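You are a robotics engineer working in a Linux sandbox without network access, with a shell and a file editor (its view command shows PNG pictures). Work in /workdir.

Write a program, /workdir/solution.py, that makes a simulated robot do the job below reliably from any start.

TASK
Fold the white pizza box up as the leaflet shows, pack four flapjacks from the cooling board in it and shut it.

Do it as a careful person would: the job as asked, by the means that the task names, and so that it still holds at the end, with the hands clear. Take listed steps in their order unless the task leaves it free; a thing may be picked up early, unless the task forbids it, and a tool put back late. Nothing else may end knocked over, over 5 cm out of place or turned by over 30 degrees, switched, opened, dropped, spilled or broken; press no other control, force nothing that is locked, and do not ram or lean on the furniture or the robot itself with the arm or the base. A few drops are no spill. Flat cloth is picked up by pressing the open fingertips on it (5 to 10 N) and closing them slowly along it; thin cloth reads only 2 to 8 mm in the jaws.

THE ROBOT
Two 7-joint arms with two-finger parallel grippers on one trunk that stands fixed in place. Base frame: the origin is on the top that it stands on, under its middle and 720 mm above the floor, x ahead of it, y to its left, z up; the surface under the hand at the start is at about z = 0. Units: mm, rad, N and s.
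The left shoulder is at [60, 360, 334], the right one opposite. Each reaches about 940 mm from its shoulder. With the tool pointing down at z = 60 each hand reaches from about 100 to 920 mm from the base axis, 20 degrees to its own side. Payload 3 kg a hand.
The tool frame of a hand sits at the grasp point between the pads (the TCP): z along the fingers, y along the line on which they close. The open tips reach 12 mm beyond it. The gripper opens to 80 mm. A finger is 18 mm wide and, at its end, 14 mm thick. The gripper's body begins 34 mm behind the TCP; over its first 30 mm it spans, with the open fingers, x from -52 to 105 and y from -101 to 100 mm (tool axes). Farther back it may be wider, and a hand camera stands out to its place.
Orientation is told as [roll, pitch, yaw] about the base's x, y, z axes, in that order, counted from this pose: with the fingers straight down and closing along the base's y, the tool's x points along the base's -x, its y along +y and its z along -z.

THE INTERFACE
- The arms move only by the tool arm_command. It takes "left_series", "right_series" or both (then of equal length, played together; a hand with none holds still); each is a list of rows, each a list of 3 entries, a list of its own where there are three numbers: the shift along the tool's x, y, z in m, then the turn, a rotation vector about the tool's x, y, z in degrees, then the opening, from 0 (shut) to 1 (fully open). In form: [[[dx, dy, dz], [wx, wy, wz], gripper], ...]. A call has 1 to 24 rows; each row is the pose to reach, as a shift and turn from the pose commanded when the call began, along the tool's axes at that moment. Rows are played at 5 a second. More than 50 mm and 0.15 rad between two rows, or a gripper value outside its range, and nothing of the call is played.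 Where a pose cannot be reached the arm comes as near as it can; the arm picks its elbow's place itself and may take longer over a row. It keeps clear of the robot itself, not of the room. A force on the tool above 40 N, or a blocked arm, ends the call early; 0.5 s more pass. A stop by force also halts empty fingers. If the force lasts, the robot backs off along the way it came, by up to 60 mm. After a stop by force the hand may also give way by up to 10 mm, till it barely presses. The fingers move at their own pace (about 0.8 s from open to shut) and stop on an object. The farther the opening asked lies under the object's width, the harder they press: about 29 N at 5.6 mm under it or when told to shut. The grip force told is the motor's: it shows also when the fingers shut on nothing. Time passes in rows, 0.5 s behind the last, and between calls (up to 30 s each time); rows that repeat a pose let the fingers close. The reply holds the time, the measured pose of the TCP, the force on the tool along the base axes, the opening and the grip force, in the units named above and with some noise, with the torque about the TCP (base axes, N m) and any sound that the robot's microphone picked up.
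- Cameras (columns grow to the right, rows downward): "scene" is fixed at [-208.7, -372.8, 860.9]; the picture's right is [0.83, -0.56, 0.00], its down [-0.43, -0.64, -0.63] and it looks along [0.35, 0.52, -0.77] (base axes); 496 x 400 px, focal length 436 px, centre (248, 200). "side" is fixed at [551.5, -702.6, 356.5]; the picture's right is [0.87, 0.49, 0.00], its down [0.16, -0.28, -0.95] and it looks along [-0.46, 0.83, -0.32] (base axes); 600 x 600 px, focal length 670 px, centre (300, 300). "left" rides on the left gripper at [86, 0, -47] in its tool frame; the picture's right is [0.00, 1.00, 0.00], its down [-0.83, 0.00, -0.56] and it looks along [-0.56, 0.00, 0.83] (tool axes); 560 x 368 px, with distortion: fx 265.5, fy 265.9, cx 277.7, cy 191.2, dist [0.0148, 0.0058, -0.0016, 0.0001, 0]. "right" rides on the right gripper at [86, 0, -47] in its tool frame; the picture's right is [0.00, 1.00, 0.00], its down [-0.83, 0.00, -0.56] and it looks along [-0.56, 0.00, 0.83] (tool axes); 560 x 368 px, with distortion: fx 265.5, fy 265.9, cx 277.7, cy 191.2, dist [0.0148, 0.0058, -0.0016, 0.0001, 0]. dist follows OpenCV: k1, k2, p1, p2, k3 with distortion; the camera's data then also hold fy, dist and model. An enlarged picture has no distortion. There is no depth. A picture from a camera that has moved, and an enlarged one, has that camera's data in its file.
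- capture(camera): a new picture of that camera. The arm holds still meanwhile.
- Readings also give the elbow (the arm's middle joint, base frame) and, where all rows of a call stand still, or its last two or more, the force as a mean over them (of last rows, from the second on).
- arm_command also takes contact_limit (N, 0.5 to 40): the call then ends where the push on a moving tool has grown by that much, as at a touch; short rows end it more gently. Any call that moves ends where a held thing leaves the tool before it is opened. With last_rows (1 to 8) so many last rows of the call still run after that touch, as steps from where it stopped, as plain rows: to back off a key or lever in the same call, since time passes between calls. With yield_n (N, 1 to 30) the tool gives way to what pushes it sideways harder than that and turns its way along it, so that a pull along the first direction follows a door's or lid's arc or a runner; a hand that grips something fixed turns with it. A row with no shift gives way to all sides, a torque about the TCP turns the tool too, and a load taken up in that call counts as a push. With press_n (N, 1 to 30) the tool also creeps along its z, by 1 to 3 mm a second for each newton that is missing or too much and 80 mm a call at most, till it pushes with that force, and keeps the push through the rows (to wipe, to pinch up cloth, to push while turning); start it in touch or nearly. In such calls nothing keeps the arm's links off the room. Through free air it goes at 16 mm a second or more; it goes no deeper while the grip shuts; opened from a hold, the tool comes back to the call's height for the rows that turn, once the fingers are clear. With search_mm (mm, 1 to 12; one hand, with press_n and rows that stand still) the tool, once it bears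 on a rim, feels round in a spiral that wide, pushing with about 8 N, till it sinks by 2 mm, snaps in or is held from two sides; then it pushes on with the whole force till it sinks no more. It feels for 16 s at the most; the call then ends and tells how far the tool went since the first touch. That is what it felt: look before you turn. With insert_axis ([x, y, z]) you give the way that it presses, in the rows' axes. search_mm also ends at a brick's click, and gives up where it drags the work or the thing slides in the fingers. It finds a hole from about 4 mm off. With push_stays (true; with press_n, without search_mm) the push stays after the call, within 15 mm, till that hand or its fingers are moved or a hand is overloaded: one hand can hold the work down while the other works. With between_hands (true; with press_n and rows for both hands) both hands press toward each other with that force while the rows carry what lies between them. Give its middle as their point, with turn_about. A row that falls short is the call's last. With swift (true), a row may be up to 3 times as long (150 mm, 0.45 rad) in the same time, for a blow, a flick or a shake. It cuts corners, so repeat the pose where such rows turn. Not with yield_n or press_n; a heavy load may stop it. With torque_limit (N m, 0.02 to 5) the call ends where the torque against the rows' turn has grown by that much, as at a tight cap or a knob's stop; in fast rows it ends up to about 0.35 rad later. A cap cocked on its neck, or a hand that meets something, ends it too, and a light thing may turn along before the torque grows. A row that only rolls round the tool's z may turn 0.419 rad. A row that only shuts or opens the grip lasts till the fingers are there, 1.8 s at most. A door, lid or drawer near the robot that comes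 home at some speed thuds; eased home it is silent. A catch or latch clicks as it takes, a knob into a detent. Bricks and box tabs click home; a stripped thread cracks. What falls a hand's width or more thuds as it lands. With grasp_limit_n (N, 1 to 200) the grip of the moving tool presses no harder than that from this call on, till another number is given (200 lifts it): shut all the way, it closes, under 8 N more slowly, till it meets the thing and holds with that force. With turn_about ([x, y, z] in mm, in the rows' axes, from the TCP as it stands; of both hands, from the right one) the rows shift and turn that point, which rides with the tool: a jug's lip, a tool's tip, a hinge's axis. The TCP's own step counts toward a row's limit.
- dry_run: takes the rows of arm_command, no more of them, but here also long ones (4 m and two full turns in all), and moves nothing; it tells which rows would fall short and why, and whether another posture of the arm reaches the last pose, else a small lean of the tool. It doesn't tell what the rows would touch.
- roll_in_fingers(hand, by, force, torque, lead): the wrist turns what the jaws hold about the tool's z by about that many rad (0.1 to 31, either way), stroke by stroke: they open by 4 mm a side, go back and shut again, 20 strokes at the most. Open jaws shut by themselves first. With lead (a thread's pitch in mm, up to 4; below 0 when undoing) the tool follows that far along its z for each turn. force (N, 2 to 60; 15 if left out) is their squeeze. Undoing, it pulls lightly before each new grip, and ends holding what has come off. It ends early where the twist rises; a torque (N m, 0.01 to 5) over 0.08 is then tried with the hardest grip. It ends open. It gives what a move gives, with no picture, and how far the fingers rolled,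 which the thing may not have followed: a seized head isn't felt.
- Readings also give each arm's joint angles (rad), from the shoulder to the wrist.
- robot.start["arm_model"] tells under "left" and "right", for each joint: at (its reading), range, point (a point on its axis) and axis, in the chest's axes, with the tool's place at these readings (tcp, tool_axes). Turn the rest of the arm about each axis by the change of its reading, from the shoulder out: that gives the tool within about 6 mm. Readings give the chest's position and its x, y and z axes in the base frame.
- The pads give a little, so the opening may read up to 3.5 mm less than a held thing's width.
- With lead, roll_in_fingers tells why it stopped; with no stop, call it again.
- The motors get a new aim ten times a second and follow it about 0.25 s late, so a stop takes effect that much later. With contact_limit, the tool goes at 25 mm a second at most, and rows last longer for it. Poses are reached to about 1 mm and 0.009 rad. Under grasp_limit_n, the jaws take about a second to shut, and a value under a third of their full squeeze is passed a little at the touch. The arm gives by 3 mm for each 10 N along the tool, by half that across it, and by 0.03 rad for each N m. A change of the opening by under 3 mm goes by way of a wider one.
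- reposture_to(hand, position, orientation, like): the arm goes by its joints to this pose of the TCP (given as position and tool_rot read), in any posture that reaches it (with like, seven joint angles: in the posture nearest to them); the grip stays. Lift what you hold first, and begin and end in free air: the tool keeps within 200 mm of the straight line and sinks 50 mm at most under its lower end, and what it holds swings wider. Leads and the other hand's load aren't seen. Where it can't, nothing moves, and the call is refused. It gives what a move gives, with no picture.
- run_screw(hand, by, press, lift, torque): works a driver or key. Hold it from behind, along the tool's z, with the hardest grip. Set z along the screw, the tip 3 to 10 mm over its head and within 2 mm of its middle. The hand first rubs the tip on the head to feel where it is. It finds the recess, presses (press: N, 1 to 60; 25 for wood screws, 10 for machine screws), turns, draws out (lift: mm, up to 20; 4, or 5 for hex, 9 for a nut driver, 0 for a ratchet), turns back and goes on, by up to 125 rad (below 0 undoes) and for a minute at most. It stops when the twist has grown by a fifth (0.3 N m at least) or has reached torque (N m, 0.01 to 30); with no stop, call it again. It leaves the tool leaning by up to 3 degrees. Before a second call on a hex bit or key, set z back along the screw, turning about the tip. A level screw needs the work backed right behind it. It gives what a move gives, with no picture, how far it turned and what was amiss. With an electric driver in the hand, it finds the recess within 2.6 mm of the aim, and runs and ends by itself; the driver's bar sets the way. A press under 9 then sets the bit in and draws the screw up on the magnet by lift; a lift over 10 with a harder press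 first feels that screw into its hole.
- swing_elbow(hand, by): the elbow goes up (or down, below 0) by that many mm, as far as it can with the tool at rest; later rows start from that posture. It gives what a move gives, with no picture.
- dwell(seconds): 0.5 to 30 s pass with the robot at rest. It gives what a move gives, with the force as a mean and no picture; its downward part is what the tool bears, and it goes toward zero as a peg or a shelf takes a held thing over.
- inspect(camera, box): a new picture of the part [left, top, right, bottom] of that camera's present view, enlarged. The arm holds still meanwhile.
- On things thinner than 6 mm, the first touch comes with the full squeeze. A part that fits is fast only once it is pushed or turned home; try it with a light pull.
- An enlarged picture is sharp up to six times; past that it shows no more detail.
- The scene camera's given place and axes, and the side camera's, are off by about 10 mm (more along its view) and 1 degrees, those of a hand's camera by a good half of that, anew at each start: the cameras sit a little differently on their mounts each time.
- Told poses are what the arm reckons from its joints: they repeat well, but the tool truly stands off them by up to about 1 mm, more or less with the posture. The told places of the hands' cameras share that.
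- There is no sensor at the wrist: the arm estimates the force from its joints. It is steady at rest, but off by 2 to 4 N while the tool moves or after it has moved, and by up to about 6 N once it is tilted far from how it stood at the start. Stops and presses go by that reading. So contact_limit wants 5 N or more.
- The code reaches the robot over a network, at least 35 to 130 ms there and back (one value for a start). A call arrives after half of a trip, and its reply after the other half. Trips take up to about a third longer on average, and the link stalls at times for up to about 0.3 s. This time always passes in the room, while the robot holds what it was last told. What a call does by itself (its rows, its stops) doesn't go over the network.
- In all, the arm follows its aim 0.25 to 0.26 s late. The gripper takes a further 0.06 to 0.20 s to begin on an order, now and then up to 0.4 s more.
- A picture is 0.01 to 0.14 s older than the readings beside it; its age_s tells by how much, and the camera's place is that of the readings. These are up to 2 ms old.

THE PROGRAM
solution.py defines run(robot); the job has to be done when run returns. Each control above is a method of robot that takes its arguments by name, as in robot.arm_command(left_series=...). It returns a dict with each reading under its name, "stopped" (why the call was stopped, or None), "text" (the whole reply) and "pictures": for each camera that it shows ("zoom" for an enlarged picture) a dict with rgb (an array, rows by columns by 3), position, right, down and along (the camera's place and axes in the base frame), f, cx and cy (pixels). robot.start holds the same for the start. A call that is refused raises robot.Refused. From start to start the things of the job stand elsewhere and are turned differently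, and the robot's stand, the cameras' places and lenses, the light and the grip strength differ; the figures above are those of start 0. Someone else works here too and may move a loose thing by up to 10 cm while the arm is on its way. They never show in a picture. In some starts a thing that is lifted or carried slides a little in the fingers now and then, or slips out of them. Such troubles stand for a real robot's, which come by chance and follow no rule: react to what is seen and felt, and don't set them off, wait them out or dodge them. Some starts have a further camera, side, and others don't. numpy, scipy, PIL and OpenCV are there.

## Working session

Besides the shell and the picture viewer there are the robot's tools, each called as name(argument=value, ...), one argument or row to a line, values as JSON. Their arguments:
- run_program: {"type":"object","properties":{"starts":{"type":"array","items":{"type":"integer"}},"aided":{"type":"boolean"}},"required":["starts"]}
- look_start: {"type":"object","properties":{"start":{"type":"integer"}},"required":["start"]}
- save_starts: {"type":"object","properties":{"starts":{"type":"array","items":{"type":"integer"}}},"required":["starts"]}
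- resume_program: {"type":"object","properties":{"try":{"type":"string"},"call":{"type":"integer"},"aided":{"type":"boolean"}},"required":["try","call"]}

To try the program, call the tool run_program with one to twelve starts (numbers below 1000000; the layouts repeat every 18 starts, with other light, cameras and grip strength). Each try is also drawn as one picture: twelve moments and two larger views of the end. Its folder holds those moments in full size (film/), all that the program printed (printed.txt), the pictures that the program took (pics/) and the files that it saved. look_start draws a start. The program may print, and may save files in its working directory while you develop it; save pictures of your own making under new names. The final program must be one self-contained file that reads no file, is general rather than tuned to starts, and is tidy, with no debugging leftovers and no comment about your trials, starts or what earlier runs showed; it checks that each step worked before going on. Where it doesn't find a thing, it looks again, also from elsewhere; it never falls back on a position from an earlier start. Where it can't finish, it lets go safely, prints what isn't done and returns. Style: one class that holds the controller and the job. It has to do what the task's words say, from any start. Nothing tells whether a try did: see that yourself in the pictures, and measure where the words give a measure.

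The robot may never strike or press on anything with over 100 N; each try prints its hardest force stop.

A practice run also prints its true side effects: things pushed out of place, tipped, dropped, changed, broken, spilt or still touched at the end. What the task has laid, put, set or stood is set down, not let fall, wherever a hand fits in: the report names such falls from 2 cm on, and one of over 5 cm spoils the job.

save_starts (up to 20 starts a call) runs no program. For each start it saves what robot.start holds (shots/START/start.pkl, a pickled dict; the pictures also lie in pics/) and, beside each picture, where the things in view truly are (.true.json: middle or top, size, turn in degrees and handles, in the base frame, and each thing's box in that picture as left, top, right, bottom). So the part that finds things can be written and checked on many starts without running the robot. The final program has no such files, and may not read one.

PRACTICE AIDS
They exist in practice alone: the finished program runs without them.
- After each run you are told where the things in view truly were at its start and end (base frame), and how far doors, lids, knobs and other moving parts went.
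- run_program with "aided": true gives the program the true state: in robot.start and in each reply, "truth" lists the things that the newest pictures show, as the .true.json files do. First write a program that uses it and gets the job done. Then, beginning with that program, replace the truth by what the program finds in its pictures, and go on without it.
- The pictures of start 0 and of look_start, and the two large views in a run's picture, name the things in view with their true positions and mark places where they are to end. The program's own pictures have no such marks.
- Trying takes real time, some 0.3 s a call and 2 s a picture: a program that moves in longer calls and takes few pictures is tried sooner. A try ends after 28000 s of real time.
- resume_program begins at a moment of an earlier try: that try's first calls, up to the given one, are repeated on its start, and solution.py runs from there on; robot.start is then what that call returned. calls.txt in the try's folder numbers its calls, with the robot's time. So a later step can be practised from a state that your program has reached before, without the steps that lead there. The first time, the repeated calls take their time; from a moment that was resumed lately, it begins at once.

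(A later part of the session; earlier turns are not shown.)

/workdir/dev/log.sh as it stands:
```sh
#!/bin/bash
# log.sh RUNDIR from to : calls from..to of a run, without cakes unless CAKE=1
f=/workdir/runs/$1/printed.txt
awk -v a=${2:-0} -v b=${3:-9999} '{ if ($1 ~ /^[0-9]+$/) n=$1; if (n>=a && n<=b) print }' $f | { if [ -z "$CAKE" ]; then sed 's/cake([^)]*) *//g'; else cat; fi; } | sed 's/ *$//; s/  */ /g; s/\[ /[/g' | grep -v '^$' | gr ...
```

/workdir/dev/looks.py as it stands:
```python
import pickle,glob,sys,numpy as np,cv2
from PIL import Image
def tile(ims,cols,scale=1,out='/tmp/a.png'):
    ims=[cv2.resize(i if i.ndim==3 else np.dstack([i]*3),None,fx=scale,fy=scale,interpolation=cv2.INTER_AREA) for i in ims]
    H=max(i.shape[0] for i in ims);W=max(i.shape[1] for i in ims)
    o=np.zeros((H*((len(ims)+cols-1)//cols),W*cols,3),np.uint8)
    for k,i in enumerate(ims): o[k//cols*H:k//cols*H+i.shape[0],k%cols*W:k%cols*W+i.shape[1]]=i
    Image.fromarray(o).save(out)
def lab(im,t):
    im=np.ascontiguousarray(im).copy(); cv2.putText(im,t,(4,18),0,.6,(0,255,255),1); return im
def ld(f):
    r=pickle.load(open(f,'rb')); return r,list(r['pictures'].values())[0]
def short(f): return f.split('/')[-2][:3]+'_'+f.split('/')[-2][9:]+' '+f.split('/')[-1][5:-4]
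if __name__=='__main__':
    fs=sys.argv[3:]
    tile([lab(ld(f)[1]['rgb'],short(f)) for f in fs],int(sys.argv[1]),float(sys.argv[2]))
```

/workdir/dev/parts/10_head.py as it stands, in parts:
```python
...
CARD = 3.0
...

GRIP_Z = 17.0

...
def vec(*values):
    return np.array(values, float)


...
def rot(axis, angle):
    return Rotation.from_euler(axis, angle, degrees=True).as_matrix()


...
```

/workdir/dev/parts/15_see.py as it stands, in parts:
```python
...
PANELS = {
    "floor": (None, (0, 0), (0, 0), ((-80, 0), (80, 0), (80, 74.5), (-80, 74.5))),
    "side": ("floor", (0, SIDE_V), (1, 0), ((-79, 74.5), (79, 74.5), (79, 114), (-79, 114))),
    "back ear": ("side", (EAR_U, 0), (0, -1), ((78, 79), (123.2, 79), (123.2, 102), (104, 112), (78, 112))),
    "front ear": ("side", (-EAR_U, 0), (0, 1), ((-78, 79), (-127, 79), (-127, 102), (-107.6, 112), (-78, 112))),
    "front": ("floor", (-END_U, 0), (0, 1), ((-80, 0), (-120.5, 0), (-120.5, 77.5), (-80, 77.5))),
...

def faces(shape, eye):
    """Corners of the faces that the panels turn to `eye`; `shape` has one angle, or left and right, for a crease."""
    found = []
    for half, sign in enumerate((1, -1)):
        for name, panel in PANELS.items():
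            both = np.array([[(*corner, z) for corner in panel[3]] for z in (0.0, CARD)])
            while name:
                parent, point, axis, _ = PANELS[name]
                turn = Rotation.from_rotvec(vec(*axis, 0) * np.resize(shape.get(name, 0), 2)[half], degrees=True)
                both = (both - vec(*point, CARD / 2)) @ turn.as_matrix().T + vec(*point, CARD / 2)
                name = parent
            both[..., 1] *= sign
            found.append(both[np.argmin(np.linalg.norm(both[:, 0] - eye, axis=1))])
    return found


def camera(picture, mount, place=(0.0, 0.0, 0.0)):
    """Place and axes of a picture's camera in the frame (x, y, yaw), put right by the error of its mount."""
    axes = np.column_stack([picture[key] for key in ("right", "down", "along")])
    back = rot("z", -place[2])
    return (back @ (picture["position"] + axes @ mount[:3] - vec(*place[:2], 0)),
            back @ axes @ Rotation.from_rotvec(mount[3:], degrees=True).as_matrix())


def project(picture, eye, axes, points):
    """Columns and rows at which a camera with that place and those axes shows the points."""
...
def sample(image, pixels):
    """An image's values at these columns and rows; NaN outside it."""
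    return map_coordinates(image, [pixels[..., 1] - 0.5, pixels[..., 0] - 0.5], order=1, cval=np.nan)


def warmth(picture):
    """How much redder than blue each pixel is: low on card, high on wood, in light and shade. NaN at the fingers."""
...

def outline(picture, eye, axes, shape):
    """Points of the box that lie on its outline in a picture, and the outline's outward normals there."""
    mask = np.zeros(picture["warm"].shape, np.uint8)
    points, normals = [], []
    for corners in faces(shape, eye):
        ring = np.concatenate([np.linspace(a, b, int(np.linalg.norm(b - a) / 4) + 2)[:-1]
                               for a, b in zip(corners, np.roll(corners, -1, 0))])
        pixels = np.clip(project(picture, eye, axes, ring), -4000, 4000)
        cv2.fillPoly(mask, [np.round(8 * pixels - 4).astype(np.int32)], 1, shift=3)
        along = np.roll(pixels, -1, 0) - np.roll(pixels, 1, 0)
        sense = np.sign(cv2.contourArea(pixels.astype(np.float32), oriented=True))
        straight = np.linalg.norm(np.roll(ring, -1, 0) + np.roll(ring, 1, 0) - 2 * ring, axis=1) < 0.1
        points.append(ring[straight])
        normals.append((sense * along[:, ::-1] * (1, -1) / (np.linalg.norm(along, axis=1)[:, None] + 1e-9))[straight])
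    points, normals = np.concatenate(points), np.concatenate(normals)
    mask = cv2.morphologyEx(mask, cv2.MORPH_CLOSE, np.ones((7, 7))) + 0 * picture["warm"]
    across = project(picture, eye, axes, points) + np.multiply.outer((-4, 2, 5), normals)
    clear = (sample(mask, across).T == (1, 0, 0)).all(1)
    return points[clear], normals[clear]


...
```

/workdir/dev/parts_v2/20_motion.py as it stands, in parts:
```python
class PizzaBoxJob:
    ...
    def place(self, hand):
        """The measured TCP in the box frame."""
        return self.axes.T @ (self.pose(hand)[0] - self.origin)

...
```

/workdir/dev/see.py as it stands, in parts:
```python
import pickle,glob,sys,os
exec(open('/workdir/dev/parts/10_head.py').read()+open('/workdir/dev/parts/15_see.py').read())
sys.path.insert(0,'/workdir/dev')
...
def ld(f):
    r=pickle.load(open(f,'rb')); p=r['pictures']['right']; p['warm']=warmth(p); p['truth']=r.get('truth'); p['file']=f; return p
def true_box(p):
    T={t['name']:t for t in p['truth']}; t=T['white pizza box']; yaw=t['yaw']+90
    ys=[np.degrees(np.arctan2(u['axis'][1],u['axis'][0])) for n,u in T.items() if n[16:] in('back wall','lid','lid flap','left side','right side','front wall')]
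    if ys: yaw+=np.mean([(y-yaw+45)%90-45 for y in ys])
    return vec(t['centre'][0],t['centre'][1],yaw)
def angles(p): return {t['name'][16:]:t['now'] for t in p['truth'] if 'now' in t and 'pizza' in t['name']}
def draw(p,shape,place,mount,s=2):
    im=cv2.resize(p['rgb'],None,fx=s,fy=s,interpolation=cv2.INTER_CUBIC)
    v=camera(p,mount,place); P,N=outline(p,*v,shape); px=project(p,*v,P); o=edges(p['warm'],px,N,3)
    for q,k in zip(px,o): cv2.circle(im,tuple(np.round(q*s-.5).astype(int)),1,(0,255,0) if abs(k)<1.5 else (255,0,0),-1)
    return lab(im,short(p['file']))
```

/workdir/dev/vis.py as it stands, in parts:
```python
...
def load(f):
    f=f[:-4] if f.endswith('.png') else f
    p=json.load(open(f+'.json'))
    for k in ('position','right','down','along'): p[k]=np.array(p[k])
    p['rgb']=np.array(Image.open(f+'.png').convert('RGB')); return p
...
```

View /tmp/a.png

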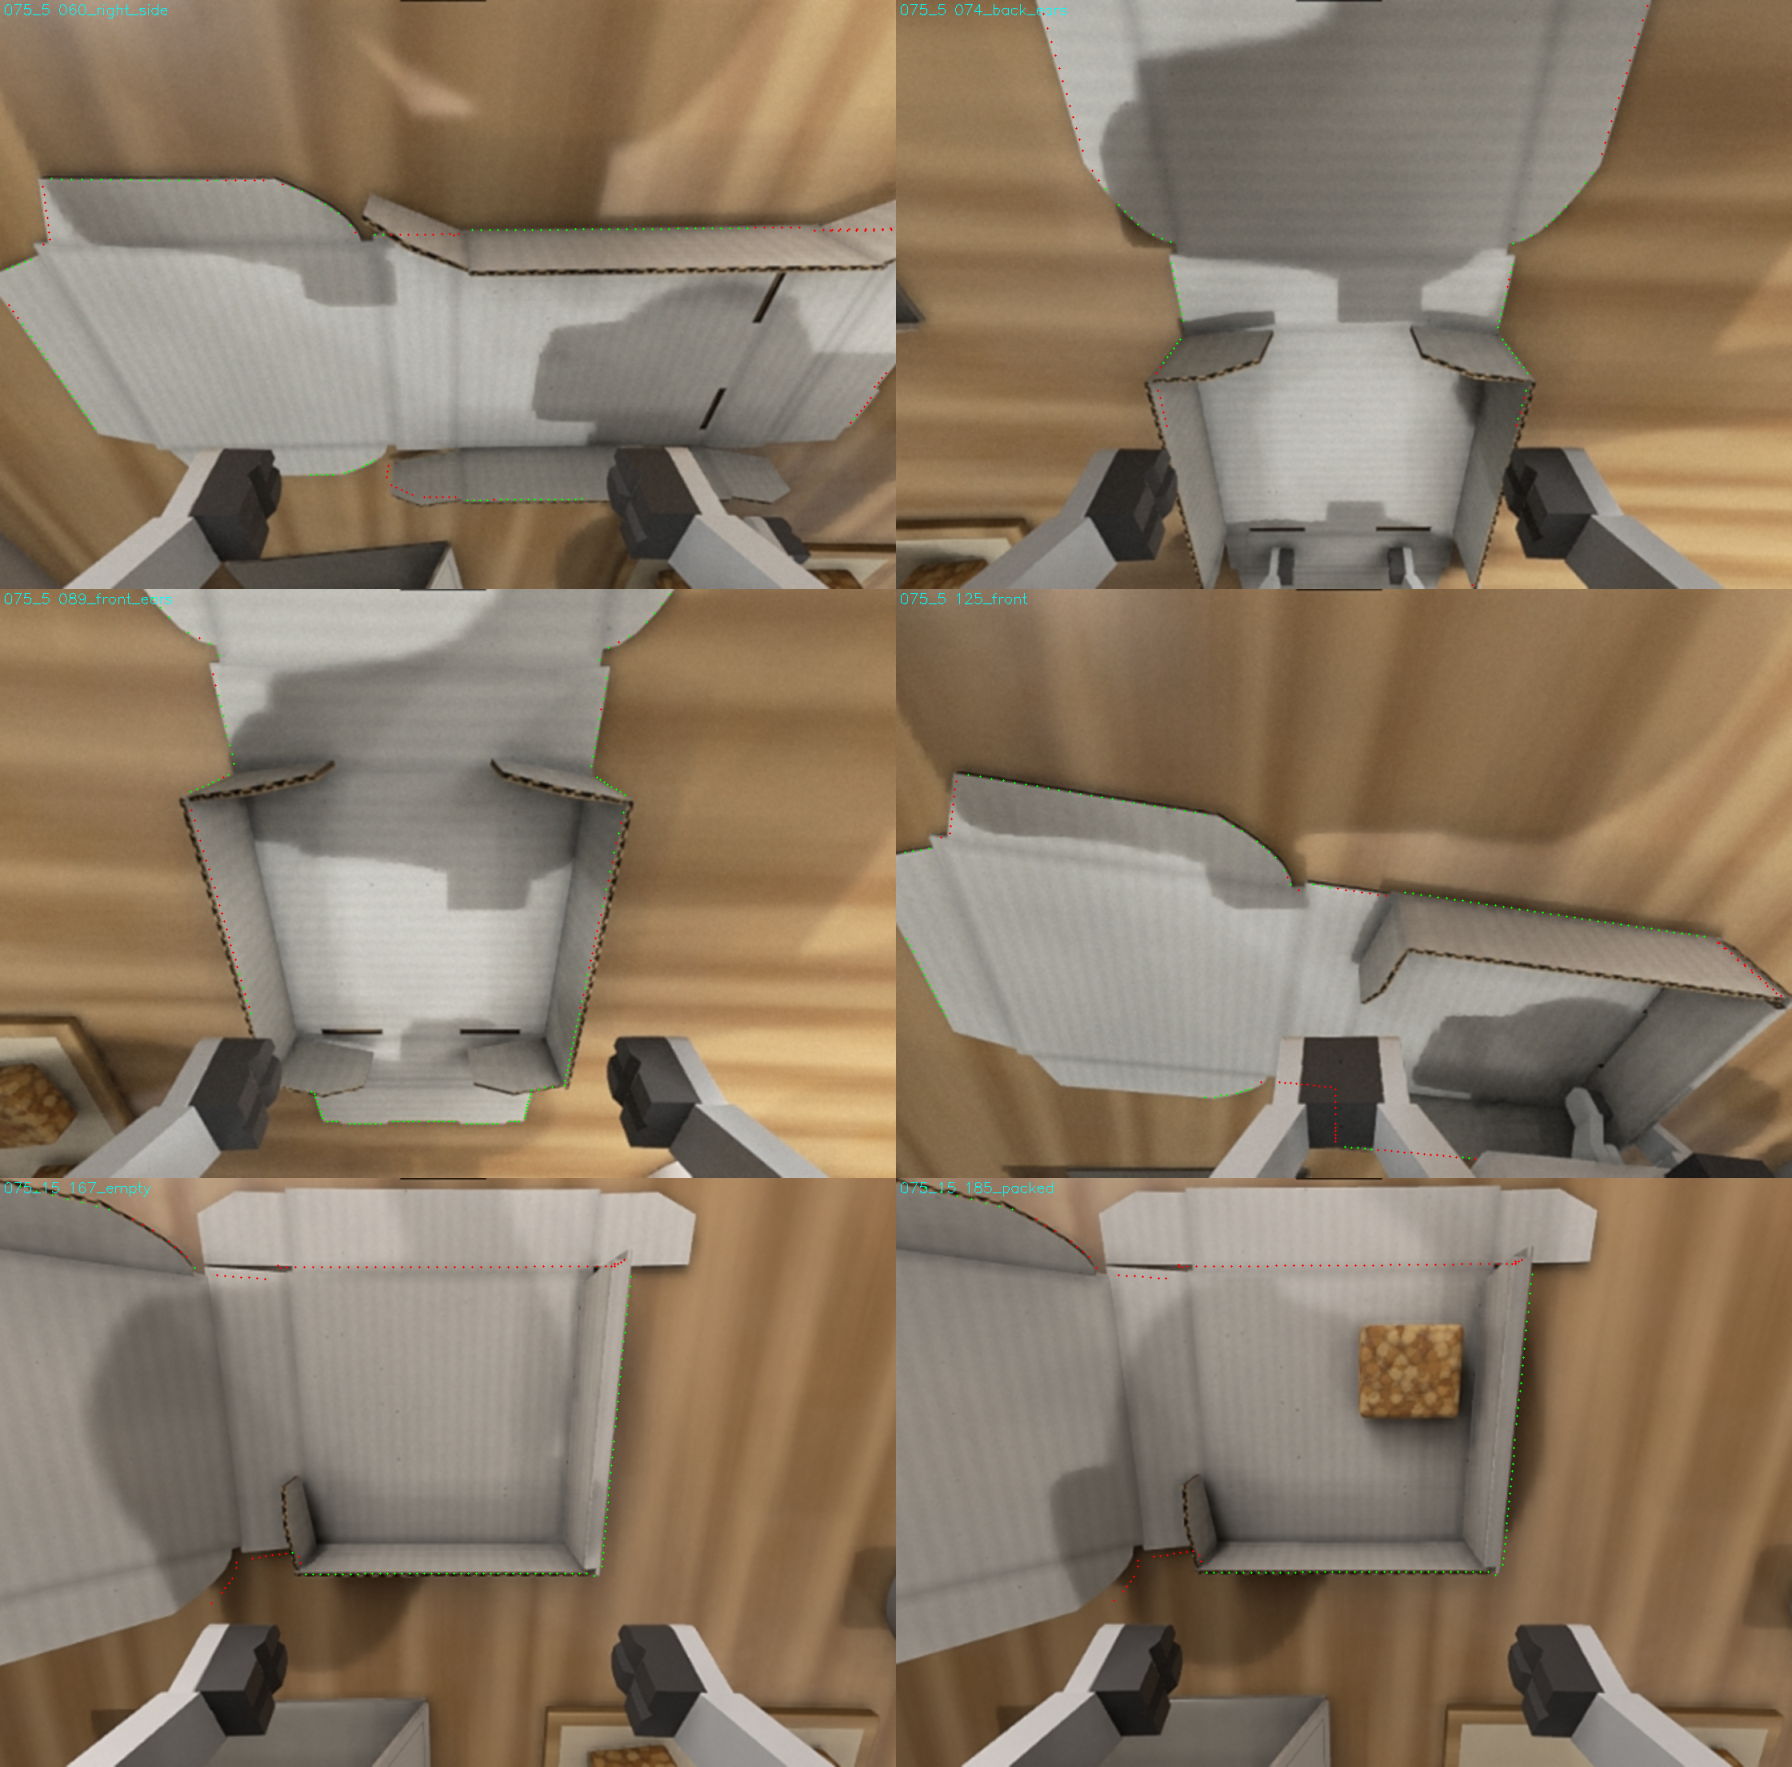

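```bash
cd /workdir; W=200 dev/log.sh 075_start15 36 60; echo; W=200 dev/log.sh 075_start13 42 57
```

```text
36 let_go t80 R[22.1 -49.5 59.8] F[-1 0 0] w64.0
37 keep t81 R[89.3 -69.5 130.2] F[0 0 0] w80.0
 located left side [-1. -1.] 0.0
39 fold_sides t82 R[69.9 -129.8 90.6] F[0 0 2] w80.0
40 hold t83 L[10.2 37.8 91.2] F[0 -1 0] w63.6
41 hold repo t84 L[10.3 38.1 80. ] F[1 -2 1] w63.6
42 hold t86 L[10. 37.8 17.2] F[0 -1 5] w63.6
43 hold t88 L[10.8 36.6 16.7] F[-4 6 24] w63.6 BOX(322,-116,1 y0 t0)
44 fold_over t88 R[50. -128.3 80.5] F[0 1 0] w5.1
45 fold_over repo t89 R[50.4 -128.5 80.4] F[1 0 1] w0.0
46 fold_over t90 R[49.9 -127.9 14.8] F[1 1 2] w0.0
47 fold_over t92 R[49.6 -128.2 13.7] F[0 1 2] w5.5 stopped in row 7 (right hand): the force on the tool passed its limit at 40 N (the readings are from after the stop); the commanded pose is now the m
48 fold_over t93 R[49.7 -127.2 12.9] F[0 1 1] w0.0
49 fold_over t94 R[50.3 -126.8 14.8] F[-1 0 1] w0.0
50 fold_over t96 R[50.3 -116.9 14.6] F[0 -1 1] w0.0 BOX(322,-109,2 y0 t0)
51 fold_over t98 R[50.1 -103.2 41.3] F[-1 -1 1] w0.0
52 fold_over t100 R[50.5 -118.9 16.6] F[0 0 2] w0.0
53 fold_over t106 R[50.5 -77.7 41. ] F[-1 0 0] w0.0
54 fold_over t109 R[50. -60.7 27. ] F[-1 -1 0] w0.0
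55 fold_over dwel t122 L[11. 36.3 17.2] F[0 -1 2] w63.6 R[50. -60.8 27.1] F[-1 0 0] w0.0
56 fold_over t124 R[50.4 -104.6 63.8] F[1 0 0] w0.0
57 let_go t125 L[11.1 36.7 86.3] F[1 -1 0] w63.6
58 keep t126 L[-90.7 29.4 91. ] F[0 -2 1] w63.6 R[90.3 -70.1 130.2] F[0 0 0] w80.0
 located right side [1.1 6. ] 0.6
60 hold t129 L[-100.8 -0.2 90.3] F[1 -1 0] w63.6

42 fold_over t89 R[49.5 -128.6 80.3] F[1 0 -1] w0.0
43 fold_over repo t90 R[49.6 -128.7 80.3] F[1 0 -1] w0.0
44 fold_over t91 R[50.3 -127.8 14.8] F[1 -1 0] w0.0
45 fold_over t93 R[50.1 -128.2 12.4] F[1 -2 -1] w0.0 TOUCH7
46 fold_over t94 R[50.2 -126.4 12.4] F[1 -2 -1] w0.0
47 fold_over t95 R[49.7 -127.4 13.9] F[1 -3 0] w0.0
48 fold_over t96 R[51.4 -123.8 12.8] F[5 -20 0] w0.0
49 fold_over t99 R[51.2 -108.1 43.9] F[3 -16 13] w0.0 BOX(323,-114,1 y1 t0) rs=54
50 fold_over t102 R[49.8 -120.5 15.8] F[2 -6 1] w0.0 rs=25
51 fold_over t107 R[49.5 -79.7 40.4] F[-1 -6 -1] w0.0 rs=110
52 fold_over t110 R[50. -64.2 29.8] F[-2 -10 13] w0.0 rbe=-24 rfe=-24 rs=145
53 fold_over dwel t123 L[11.9 36.4 16. ] F[-3 10 25] w63.7 R[50.1 -63. 27.6] F[-2 -5 8] w0.0 rbe=-46 rfe=-46 rs=151
54 fold_over t125 R[49.5 -106. 62.9] F[-1 0 -2] w0.0 rbe=-24 rfe=-24 rs=90
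55 let_go t126 L[10.1 36.5 74.9] F[-3 -1 -1] w63.7
56 keep t127 L[-90. 29.8 90.6] F[0 1 0] w63.7 R[90. -70.4 130.7] F[0 0 0] w80.0
 located right side [1. -1.] 0.6
```

```bash
cd /workdir; grep -H "passed its limit" runs/*/printed.txt | sed 's/stopped in row \([0-9]*\).*/row \1/; s/cake([^)]*) *//g; s/runs.//; s/.printed.txt//; s/  */ /g' | cut -c1-150; python3 - <<'E'
import re,glob,collections
D=collections.defaultdict(dict)
for f in sorted(glob.glob('/workdir/runs/0[4567]*/printed.txt')):
    for l in open(f):
        m=re.match(r'\d+ (fold_over|roll_front|draw_blank) +t\d+ ([LR])\[ *(\S+) +(\S+) +([\d.]+) *\].*TOUCH',l)
        if m: D[m[1],m[2]][f.split('/')[-2].replace('start','')]=float(m[5])
for k,v in D.items(): print(k,' '.join('%s:%.1f'%x for x in v.items()))
E
```

```text
005_start0: BOX [163.0, -130.0, 2.0] y-95.0 t0 bw=0.1 fw=0.1 l=-0.1 lbe=0.3 llw=0 ls=0.2 rbe=0.4 rlw=-0 rs=0.3 wt=-0 | row 4
006_start0: BOX [195.0, -130.0, 2.0] y-96.0 t0 bw=-0 fw=0 l=0 lbe=0.2 lf=0 llw=0.1 ls=0.1 rbe=0.2 rlw=0.1 rs=0.2 | stops so far: 1, the hardest at 40 
006_start17: BOX [248.0, -136.0, 2.0] y-89.0 t0 bw=-0 l=0 lbe=0.2 lf=0 llw=0.2 ls=0.2 rbe=0.2 rlw=0.2 rs=0.2 | stops so far: 1, the hardest at 40 N / 
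007_start7: BOX [274.0, -126.0, 2.0] y-81.0 t0 bw=0 fw=0 l=-0 lbe=0.1 lf=0 rbe=0.1 rfe=-0 rlw=0 rs=0.1 | stops so far: 1, the hardest at 40 N / row 6
008_start2:34 left t=79 [325. -55.9 130.7] F[ 0.7 -0.5 1.8] w79.9 | row 18
008_start2:44 left t=101 [330.2 -79.1 136.7] F[ 1.3 -1.5 0.7] w79.9 | row 20
008_start2:61 left t=146 [ 313.2 -121.1 128.2] F[ 0.8 -1.2 0.6] w79.9 | row 23
008_start2:84 left t=204 [ 277.9 -132.9 128. ] F[0.6 0.9 1.1] w79.9 | left hand OOR: row 21 (row 21: the arm would meet the other arm; short by 3.0 mm
009_start7:12 left t=128 [-20.2 123.5 14.1] F[ 0.6 -1.9 -0.9] w3.1 | row 3
021_start8:13 test t217 L[-75.3 -2.7 60.1] F[-3 -1 5] w34.2 BOX(328,-118,2 y1 t0) fw=95 iw=26 lfe=114 rfe=114 rs=76 row 6
021_start8:<run_path>.Trouble: the left hand was held up: row 6
032_start14:13 test t252 L[-77.5 43.9 20.7] F[ 0 0 -1] w30.2 BOX(319,-114,2 y5 t0) fw=86 iw=97 wt=53 row 1
032_start14:<run_path>.Trouble: the left hand was held up: row 1
040_start14:24 path t545 R[74.2 43.8 56.5] F[6 0 0] w0.0 BOX(277,-125,7 y-1 t4) l=51 lbe=93 rbe=93 row 4
040_start14:<run_path>.Trouble: the right hand was held up: row 4
041_start14:9 path t549 R[40.5 46. 61.7] F[-1 0 3] w0.7 BOX(288,-122,2 y-1 t0) bw=89 fw=89 l=80 lbe=89 rbe=89 row 7
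041_start14:<run_path>.Trouble: the right hand was held up: row 7
050_start14:13 pack t441 R[ 29.2 -26.3 37.2] F[ 1 -1 2] w35.3 BOX(370,-150,1 y1 t0) bw=20 row 16
050_start14:<run_path>.Trouble: the right hand was held up: row 16
054_start14:58 lower_lid t541 L[-25.6 88.4 94.1] F[-1 3 1] w0.0 R[-13.8 -84.4 101.4] F[ 0 -4 3] w13.7 BOX(366,-168,2 y-1 t0) bw~70 lbe=99 lf=52 rbe=89
054_start14:<run_path>.Trouble: the left and right hand was held up: row 5
064_start10:35 fold_sides repo t82 R[133.7 -75.1 27.7] F[-3 0 7] w64.0 BOX(330,-120,2 y1 t0) stopped (right hand): the force on the tool passed its li
064_start10:<run_path>.Trouble: the right arm was held up: stopped (right hand): the force on the tool passed its limit at 40 N (the readings are from
064_start3:134 raise_lid t296 R[138.6 0.1 119.5] F[ 1 -2 14] w0.0 bw~-1 l=88 lf=3 wt=81 row 5
064_start3:<run_path>.Trouble: the right hand was held up: row 5
064_start5:29 fold_over t55 L[-29.6 108.6 32.2] F[ 1 3 -2] w0.0 BOX(322,-136,2 y1 t0) row 6
064_start5:<run_path>.Trouble: the left hand was held up: row 6
064_start6:134 raise_lid t286 R[133.4 0.5 122.9] F[2 0 0] w4.8 bw~1 l=90 row 5
064_start6:<run_path>.Trouble: the right hand was held up: row 5
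064_start9:35 fold_sides repo t84 R[ 189.1 -152. 29.9] F[ 2 -2 4] w64.2 stopped (right hand): the force on the tool passed its limit at 40 N (the read
064_start9:<run_path>.Trouble: the right arm was held up: stopped (right hand): the force on the tool passed its limit at 40 N (the readings are from 
066_start10:246 raise_wall t552 R[150. 37.6 39.4] F[ 6 -2 6] w0.0 BOX(240,-129,3 y-2 t1) lf=103 ls=90 row 2
066_start10:<run_path>.Trouble: the right hand was held up: row 2
066_start11:107 roll_front t219 L[-66. 41.7 51.4] F[-1 -1 4] w37.5 BOX(326,-113,2 y1 t0) fw=92 iw=70 lfe=100 ls=81 rfe=102 row 4
066_start11:<run_path>.Trouble: the left hand was held up: row 4
072_start5:79 fold_ears t175 L[-82.5 12.9 32.6] F[ 0 0 -2] w49.6 BOX(339,-121,2 y1 t0) lfe=74 row 24
072_start5:<run_path>.Trouble: the left hand was held up: row 24
074_start5:5 fold_ears t187 L[-81.2 -13.8 32.6] F[-1 3 -2] w50.2 BOX(334,-116,2 y2 t0) rfe=84 row 2
074_start5:<run_path>.Trouble: the left hand was held up: row 2
075_start15:47 fold_over t92 R[ 49.6 -128.2 13.7] F[0 1 2] w5.5 row 7
('draw_blank', 'R') 064_10:18.1 064_12:18.3 064_3:18.3 064_5:18.0 064_6:18.1 064_9:18.4 066_10:18.4 066_11:18.0 066_5:18.1 066_9:18.1 072_11:18.1 072_5:18.0 072_9:18.1 075_13:18.1 075_15:18.6 075_5:18.0
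('fold_over', 'L') 064_10:12.6 064_12:12.4 064_3:12.4 064_5:12.4 064_6:12.6 064_9:12.3 066_10:12.4 066_11:12.2 066_9:12.2 069_11:12.2 072_11:12.2 072_5:12.2 072_9:12.2 075_13:12.1 075_15:12.5 075_5:12.3
('fold_over', 'R') 064_3:12.4 064_6:12.2 066_10:12.6 066_11:12.2 066_9:12.4 072_11:12.4 072_5:12.4 072_9:12.7 075_13:12.4 075_5:12.4
('roll_front', 'L') 064_3:12.1 064_6:12.6 066_10:12.6 066_11:12.2 066_9:12.2 071_11:12.3 072_11:12.3 072_9:12.3 075_13:12.0 075_15:12.6 075_5:12.3
```

```bash
cat > /tmp/t5.py <<'E'
import sys; sys.path.insert(0,'/workdir/dev')
from see import *
MM=pickle.load(open('/workdir/dev/mounts.pkl','rb'))
ims=[]
def feats(p,m,c):
    X,Y=np.meshgrid(np.arange(-150,150.)+c[0],np.arange(-150,150.)+c[1]); px=project(p,*camera(p,m),np.dstack([X,Y,0*X+29]))
    rgb=np.dstack([sample(p['rgb'][...,k].astype(np.float32),px) for k in range(3)]); w=sample(p['warm'],px)
    g=np.log(np.nan_to_num(rgb[...,1])+8).astype(np.float32)
    d=abs(cv2.GaussianBlur(g,(0,0),1.2)-cv2.GaussianBlur(g,(0,0),2.4))
    t=cv2.medianBlur(np.clip(d*4000,0,255).astype(np.uint8),17)
    return [np.nan_to_num(rgb).astype(np.uint8),np.clip(np.nan_to_num(w)*150+20,0,255).astype(np.uint8),np.clip(t*2.,0,255).astype(np.uint8)]
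for d,n,c in(('066_start10','cakes',(150,180)),('066_start9','near',(150,180)),('075_start13','packed',(330,-110)),('075_start15','near',(150,180))):
    d='/workdir/runs/'+d; p=ld(sorted(glob.glob(d+'/look_*_%s.pkl'%n))[-1 if n=='packed' else 0]); ims+=feats(p,MM[d],c)
for s in (0,3,7,12,20,22,25,31):
    r=pickle.load(open(f'/workdir/shots/{s}/start.pkl','rb')); p=r['pictures']['left']; p['warm']=warmth(p); ims+=feats(p,np.zeros(6),(150,180))
tile(ims,6,.85)
E
python3 /tmp/t5.py
```

```text
(no output)
```

View /tmp/a.png

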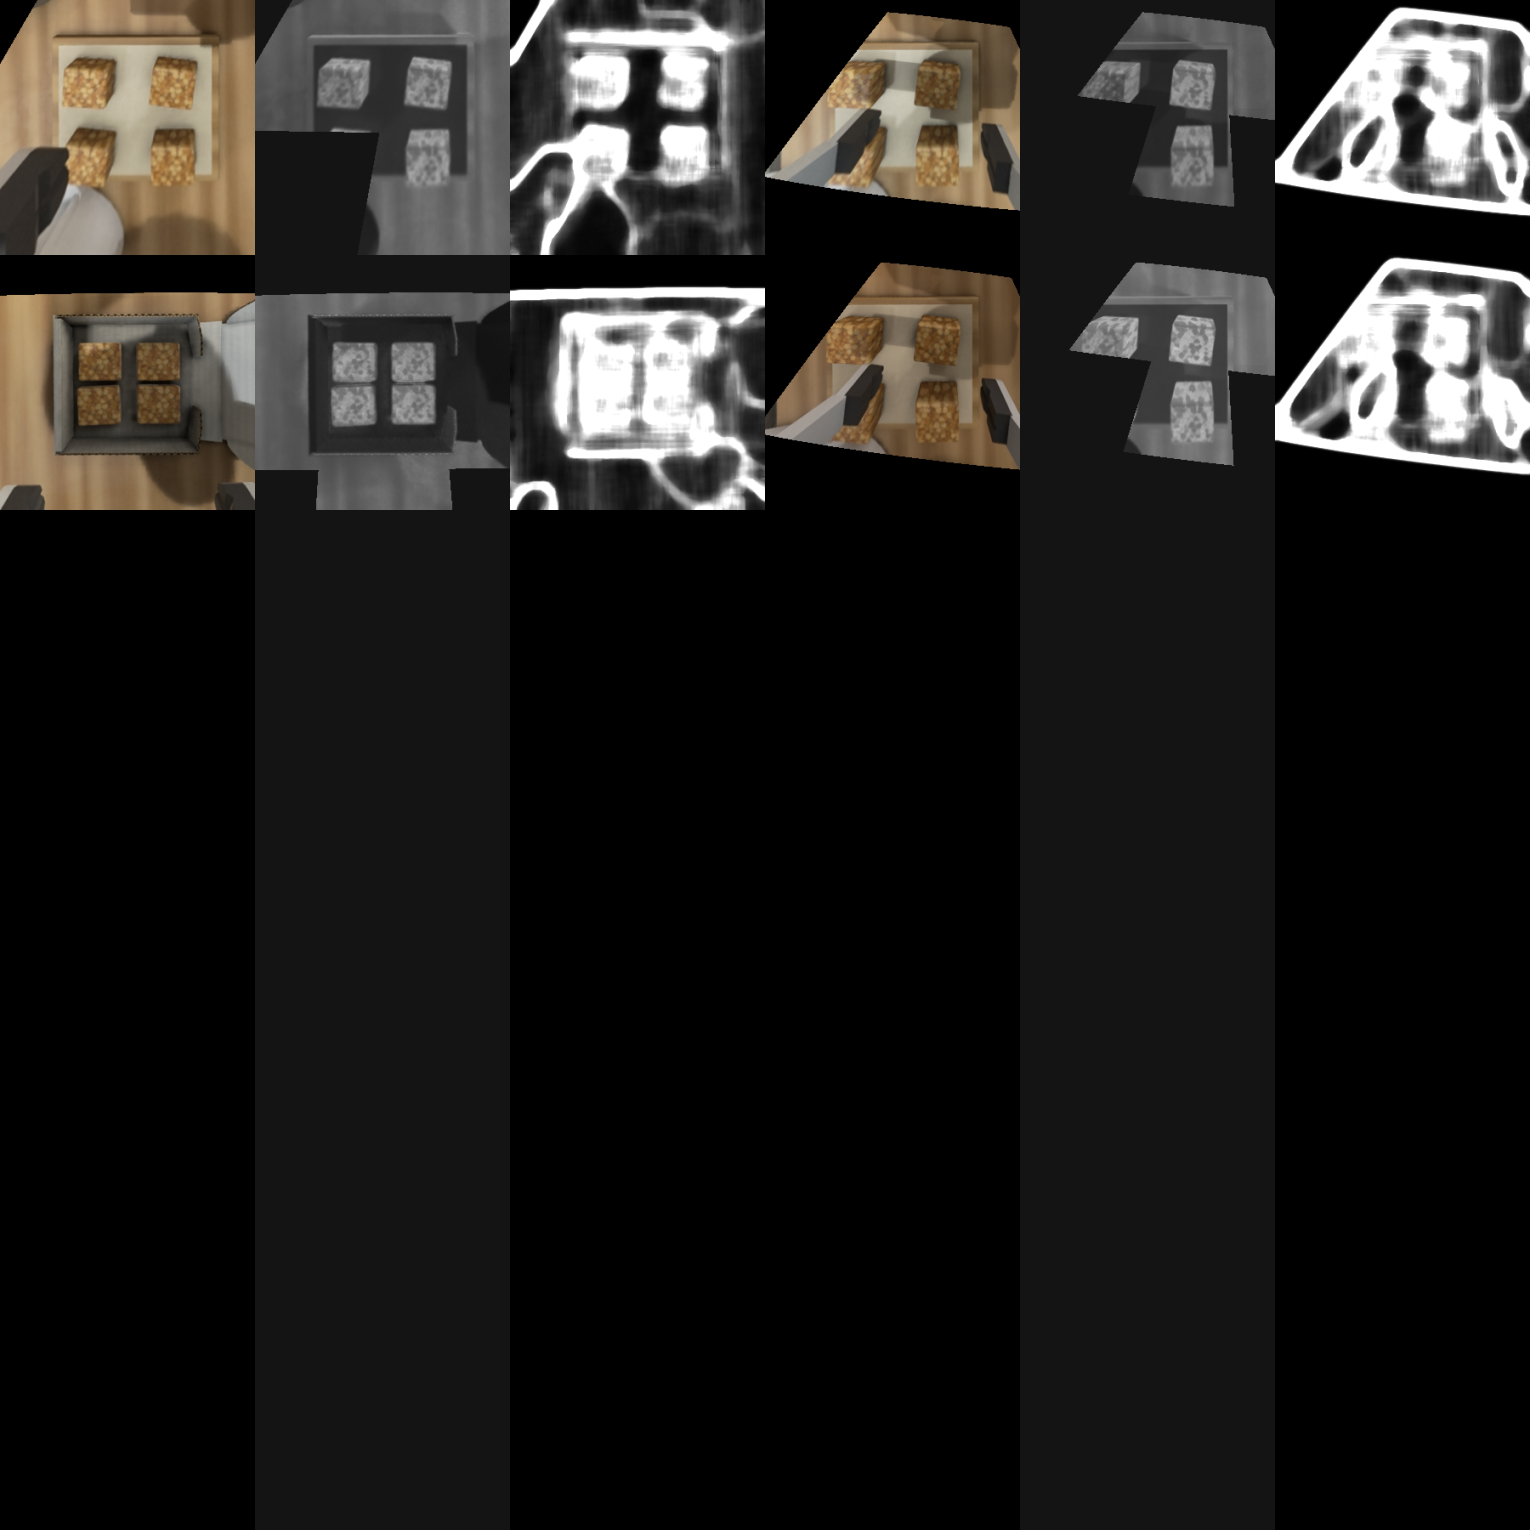

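```bash
cd /workdir/dev; python3 - <<'E'
s=open('parts/15_see.py').read()
a=s.index('def faces'); b=s.index('def camera')
s=s[:a]+'''def box_model(shape):
    """Both faces of each panel; `shape` gives a crease one angle, or one for the left and one for the right."""
    sheets = []
    for half, sign in enumerate((1, -1)):
        for name, panel in PANELS.items():
            faces = np.array([[(*corner, z) for corner in panel[3]] for z in (0.0, CARD)])
            while name:
                parent, point, axis, _ = PANELS[name]
                turn = Rotation.from_rotvec(vec(*axis, 0) * np.resize(shape.get(name, 0), 2)[half], degrees=True)
                faces = (faces - vec(*point, CARD / 2)) @ turn.as_matrix().T + vec(*point, CARD / 2)
                name = parent
            sheets.append(faces * (1, sign, 1))
    return {"sheets": sheets, "warm": -1, "level": CARD}


def cake_model(foot):
    """The faces of a flapjack that stands at this height."""
    low = vec((-1, -1, 0), (1, -1, 0), (1, 1, 0), (-1, 1, 0)) * CAKE / 2 + (0, 0, foot)
    high = low + (0, 0, CAKE[2])
    walls = [(low[i - 1], low[i], high[i], high[i - 1]) for i in range(4)]
    return {"sheets": vec(high, *walls)[:, None], "warm": 1, "level": foot + CAKE[2]}


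'''+s[b:]
a=s.index('def outline')
s=s[:a]+'''def outline(picture, eye, axes, model):
    """Points of a model that lie on its outline in a picture, and the outline's outward normals there."""
    mask = np.zeros(picture["warm"].shape, np.uint8)
    points, normals = [], []
    for faces in model["sheets"]:
        corners = faces[np.argmin(np.linalg.norm(faces[:, 0] - eye, axis=1))]
        ring = np.concatenate([np.linspace(a, b, int(np.linalg.norm(b - a) / 4) + 2)[:-1]
                               for a, b in zip(corners, np.roll(corners, -1, 0))])
        pixels = np.clip(project(picture, eye, axes, ring), -4000, 4000)
        cv2.fillPoly(mask, [np.round(8 * pixels - 4).astype(np.int32)], 1, shift=3)
        along = np.roll(pixels, -1, 0) - np.roll(pixels, 1, 0)
        sense = np.sign(cv2.contourArea(pixels.astype(np.float32), oriented=True))
        straight = np.linalg.norm(np.roll(ring, -1, 0) + np.roll(ring, 1, 0) - 2 * ring, axis=1) < 0.1
        points.append(ring[straight])
        normals.append((sense * along[:, ::-1] * (1, -1) / (np.linalg.norm(along, axis=1)[:, None] + 1e-9))[straight])
    points, normals = np.concatenate(points), np.concatenate(normals)
    mask = cv2.morphologyEx(mask, cv2.MORPH_CLOSE, np.ones((7, 7))) + 0 * picture["warm"]
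    across = project(picture, eye, axes, points) + np.multiply.outer((-4, 2, 5), normals)
    clear = (abs(sample(mask, across).T - (1, 0, 0)) < 0.3).all(1)
    return points[clear], normals[clear]


def edges(image, pixels, normals, reach):
    """How far along each normal, within `reach` pixels, the image falls off most steeply; NaN where it hardly does."""
    steps = np.arange(-reach - 3, reach + 3.1, 0.5)
    profile = sample(image, pixels[:, None] + steps[:, None] * normals[:, None])
    kernel = np.arange(6, -7, -1) * np.exp(-np.arange(-6, 7) ** 2 / 18)
    fall = np.nan_to_num(correlate1d(profile, kernel / kernel[:6].sum())[:, 6:-6])
    peak, each = np.argmax(fall[:, 1:-1], 1) + 1, np.arange(len(fall))
    before, best, after = (fall[each, peak + step] for step in (-1, 0, 1))
    offset = steps[6:-6][peak] + 0.25 * (before - after) / np.minimum(before - 2 * best + after, -1e-6)
    return np.where((best > 0.08) & (best >= np.maximum(before, after)), offset, np.nan)


def search(picture, mount, model, place, span, turn, count=1):
    """The likeliest places (x, y, yaw) of a model, within `span` and `turn` of `place`."""
    step, level = 3, model["level"]
    eye, axes = camera(picture, mount, (*place[:2], 0))
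    size, shifts = int(max(abs(faces).max() for faces in model["sheets"]) + 45) // step, int(span) // step
    ticks = step * np.arange(-size - shifts, size + shifts + 1.0)
    plan = sample(picture["warm"], project(picture, eye, axes, np.stack(np.meshgrid(ticks, ticks, level), -1)[:, :, 0]))
    low, high = np.nanpercentile(picture["warm"], (3, 85))
    plan = np.nan_to_num(model["warm"] * (plan - (low + high) / 2)).astype(np.float32)
    yaws, scores = place[2] + np.arange(-turn, turn + 1, 3), []
    for yaw in yaws:
        shadow = np.zeros((2 * size + 1,) * 2, np.float32)
        for faces in model["sheets"]:
            rays = faces[0] @ rot("z", yaw).T - eye
            corners = eye + rays * (level - eye[2]) / np.minimum(rays[:, 2:], -20)
            cv2.fillPoly(shadow, [np.round(corners[:, :2] / step + size).astype(np.int32)], 1)
        rim = shadow - cv2.erode(shadow, np.ones((11, 11)))
        band = cv2.dilate(shadow, np.ones((7, 7))) - shadow
        scores.append(cv2.matchTemplate(plan, rim / rim.sum() - band / band.sum(), cv2.TM_CCORR))
    scores, found = np.array(scores), []
    for _ in range(count):
        index, row, column = np.unravel_index(scores.argmax(), scores.shape)
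        found.append(vec(place[0] + step * (column - shifts), place[1] + step * (row - shifts), yaws[index]))
        scores[:, max(0, row - 11):row + 12, max(0, column - 11):column + 12] = -np.inf
    return found


def fit(pictures, mount, model, place, slack):
    """Lay a model's outline on the pictures' edges, letting the camera's mount give by about `slack` mm.

    Give the model's place, the mount's error, and the share of the outline that lies on an edge.
    """
    def view(picture, values):
        return camera(picture, mount + slack * values[4:] * (1, 1, 1, 0.1, 0.1, 0.1), values[:3])

    def misfit(values):
        errors = [((project(picture, *view(picture, values), points) - targets) * normals).sum(1) + values[3]
                  for picture, points, normals, targets in matches]
        return np.concatenate([(values[:3] - place) / 50, np.repeat(values[3:] / 2, 16), *errors])

    values = vec(*place, *np.zeros(7))
    for reach in (12, 6, 4, 4):
        matches, shares = [], []
        for picture in pictures:
            points, normals = outline(picture, *view(picture, values), model)
            pixels = project(picture, *view(picture, values), points)
            offsets = edges(model["warm"] * picture["warm"], pixels, normals, reach)
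            seen = np.isfinite(offsets)
            matches.append((picture, points[seen], normals[seen], (pixels + offsets[:, None] * normals)[seen]))
            shares += [(abs(offsets - values[3]) < 2.5) @ weights / (weights.sum() + 3) for weights in normals.T ** 2]
        values = least_squares(misfit, values, loss="cauchy", f_scale=reach / 4).x
    return values[:3], mount + slack * values[4:] * (1, 1, 1, 0.1, 0.1, 0.1), min(shares)


'''
open('parts/15_see.py','w').write(s)
s=open('parts/10_head.py').read()
s=s.replace("GRIP_Z = 17.0","CAKE = (52.0, 46.0, 21.0)\nBOARD = 8.0\nGRIP_Z = 17.0")
open('parts/10_head.py','w').write(s)
s=open('see.py').read()
s=s.replace("o=edges(p['warm'],px,N,3)","o=edges(shape['warm']*p['warm'],px,N,4)").replace("<1.5","<3").replace("def draw(p,shape,place,mount,s=2):\n    im=","def draw(p,shape,place,mount,s=2,im=None):\n    if im is None: im=")
open('see.py','w').write(s)
E
cat > /tmp/t6.py <<'E'
import sys; sys.path.insert(0,'/workdir/dev')
from see import *
import time
E={'side':85,'back ear':80,'front ear':80}; T={**E,'side':89,'front ear':90,'front':90,'top':80,'inner':100}
O={**T,'back':17,'lid':26,'wing':55,'flap':48}
SH={'flat':{},'left_side':{'side':(88,0),'back ear':(-15,0),'front ear':(-15,0)},'right_side':{'side':88,'back ear':-19,'front ear':-19},'back_ears':{'side':85,'back ear':80,'front ear':-19},'front_ears':E,'front':T,'empty':O}
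MM={};rng=np.random.default_rng(0); R={}
for d in sorted(glob.glob('/workdir/runs/0[67]*')):
    fs=sum([glob.glob(d+'/look_*_%s.pkl'%n) for n in('first','second','slots')],[])
    if len(fs)<3: continue
    P=[ld(f) for f in fs]; t=true_box(P[0]); t0=time.time(); M=box_model({})
    c,=search(P[0],np.zeros(6),M,(230,-110,0),180,36); t1=time.time()-t0
    pl,m,sh=fit(P[:1],np.zeros(6),M,c,6); R.setdefault('1',[]).append([*(pl-t),sh*10])
    pl,m,sh=fit(P[:2],np.zeros(6),M,pl,6); R.setdefault('2',[]).append([*(pl-t),sh*10])
    pl,m,sh=fit(P,m,M,pl,6); R.setdefault('3',[]).append([*(pl-t),sh*10]); MM[d]=m
    for n,shape in SH.items():
        for f in sorted(glob.glob(d+'/look_*_%s.pkl'%n)):
            p=ld(f); t=true_box(p); M=box_model(shape)
            if n!='flat' and (angles(p).get('left side',90)<70 or n!='left_side' and angles(p).get('right side',90)<70): continue
            c,=search(p,m,M,t+rng.uniform(-1,1,3)*(40,40,10),60,15)
            pl,_,sh=fit([p],m,M,c,float(sys.argv[1])); R.setdefault(n,[]).append([*(pl-t),sh*10])
    for n in('cakes','near','packed'):
        for f in sorted(glob.glob(d+'/look_*_%s.pkl'%n)):
            p=ld(f); C=[vec(*t['centre'][:2],t['yaw']+90) for t in p['truth'] if t['name']=='flapjack']
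            M=cake_model(3 if n=='packed' else 8); o=[]
            for c in search(p,m,M,(330,-110,0) if n=='packed' else (150,180,0),60 if n=='packed' else 150,45,5):
                pl,_,sh=max((fit([p],m,M,c+(0,0,k),.2) for k in(0,90)),key=lambda r:r[2])
                e=min((pl-k for k in C),key=lambda e:np.hypot(*e[:2]),default=vec(99,99,99))
                o.append('%s %.2f'%(e if np.hypot(*e[:2])<15 else 'x',sh))
            if len(sys.argv)>2 and ('066_start9' in f or '075_start13' in f): print(short(f),' | '.join(o))
for k,v in R.items(): v=np.array(v); print(k,len(v),'mean',v.mean(0),'min',v.min(0),'max',v.max(0))
print(t1); pickle.dump(MM,open('/workdir/dev/mounts.pkl','wb'))
E
python3 /tmp/t6.py 1 v
```

```text
066_9 173_cakes [-0.   1.6 -0.4] 0.93 | [-0.4  2.1  0. ] 0.93 | [0.  2.7 0.7] 0.88 | x 0.50 | [-0.4  5.6 -0.1] 0.58
066_9 176_near [ 0.1  1.6 -0. ] 0.88 | [ 0.4  2.6 -0.1] 0.74 | [-0.1  7.  90.6] 0.66 | x 0.35 | x 0.31
066_9 192_near [ 0.5  1.  -0. ] 0.74 | [-0.2  0.1 -0.2] 0.57 | x 0.04 | x 0.15 | x 0.00
066_9 208_near [-0.   1.5  0.6] 0.83 | [0.3 1.1 0.6] 0.79 | x 0.31 | x 0.30 | x 0.00
066_9 222_near [-0.2  1.8  0.6] 0.87 | x 0.03 | x 0.03 | x 0.17 | x 0.18
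066_9 189_packed [-1.2  1.   0.4] 0.77 | x 0.13 | x 0.11 | x 0.00 | x 0.00
066_9 205_packed [-0.4  0.4  0.9] 0.85 | [0.3 0.2 0.3] 0.94 | x 0.22 | x 0.22 | x 0.00
066_9 219_packed [-0.4  0.1  0.2] 0.89 | [-0.2  1.3  0.5] 0.94 | [-0.9  1.4  0.6] 0.81 | x 0.30 | x 0.28
066_9 233_packed [-0.6  1.2  0.8] 0.82 | [-0.3  0.3  0.2] 0.74 | [0.1 1.  0.3] 0.94 | [-0.5  1.5 -0.4] 0.92 | x 0.17
075_13 169_cakes [ 0.6 -0.2  0. ] 0.93 | [ 0.9  0.2 -0.1] 0.94 | [0.7 0.2 0.3] 0.74 | x 0.50 | x 0.19
075_13 172_near [0.9 0.6 0.1] 0.84 | [0.9 0.4 0.6] 0.79 | [ 1.7  5.6 90.5] 0.57 | x 0.33 | x 0.31
075_13 188_near [0.8 0.7 0.1] 0.69 | [7.2 3.3 0.1] 0.19 | x 0.02 | x 0.09 | x 0.03
075_13 204_near [0.4 0.4 0.7] 0.87 | [0.8 0.9 0.3] 0.81 | x 0.33 | x 0.32 | x 0.12
075_13 218_near [0.4 0.4 0.5] 0.81 | x 0.20 | x 0.12 | x 0.06 | x 0.12
075_13 185_packed [ 0.2 -0.  -0.3] 0.92 | x 0.17 | x 0.15 | x 0.01 | x 0.00
075_13 201_packed [0.2 0.2 0.9] 0.93 | [0.3 0.1 0.2] 0.88 | x 0.29 | x 0.25 | x 0.00
075_13 215_packed [-0.1 -0.3 -0.2] 0.95 | [0.1 0.4 1.4] 0.93 | [0.3 0.5 0.2] 0.74 | x 0.26 | x 0.29
075_13 229_packed [-0.2  0.8  0.4] 0.89 | [ 0.   0.  -0.2] 0.88 | [ 0.   1.1 -0.7] 0.94 | [0.5 0.5 1. ] 0.74 | x 0.30
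1 16 mean [-1.7 -0.9 -0.   9.4] min [-6.5 -3.9 -0.4  8.7] max [4.6 5.8 0.3 9.7]
2 16 mean [ 0.2  0.1 -0.1  9.1] min [-0.1 -0.6 -0.4  8.7] max [0.7 1.6 0.2 9.5]
3 16 mean [ 0.2  0.1 -0.   8.6] min [-0.2 -0.4 -0.2  6.9] max [0.9 0.8 0.2 9.4]
flat 26 mean [-0.1  0.3 -0.   9.6] min [-1.5 -0.9 -0.3  9.2] max [1.1 1.  0.2 9.7]
left_side 12 mean [ 0.2  0.6 -0.1  9. ] min [-0.8 -0.2 -0.5  8.1] max [1.1 1.5 0.2 9.4]
right_side 10 mean [ 0.   1.1 -0.3  8.2] min [-1.  -0.3 -0.7  7. ] max [1.2 2.4 0.1 9.2]
back_ears 10 mean [-0.9 -0.  -0.1  8.5] min [-2.1 -1.1 -0.5  7.9] max [0.2 0.8 0.3 8.8]
front_ears 9 mean [-1.9 -1.   0.   6.8] min [-3.9 -3.4 -0.4  3.8] max [-0.8  0.   0.8  9.5]
front 8 mean [-0.1  0.6 -0.4  6.7] min [-1.3 -0.3 -0.7  5.8] max [ 0.8  1.4 -0.   7.8]
empty 3 mean [1.  0.1 0.1 8.6] min [ 0.6 -0.3 -0.1  8.1] max [1.2 0.6 0.3 9.2]
0.0913848876953125
```

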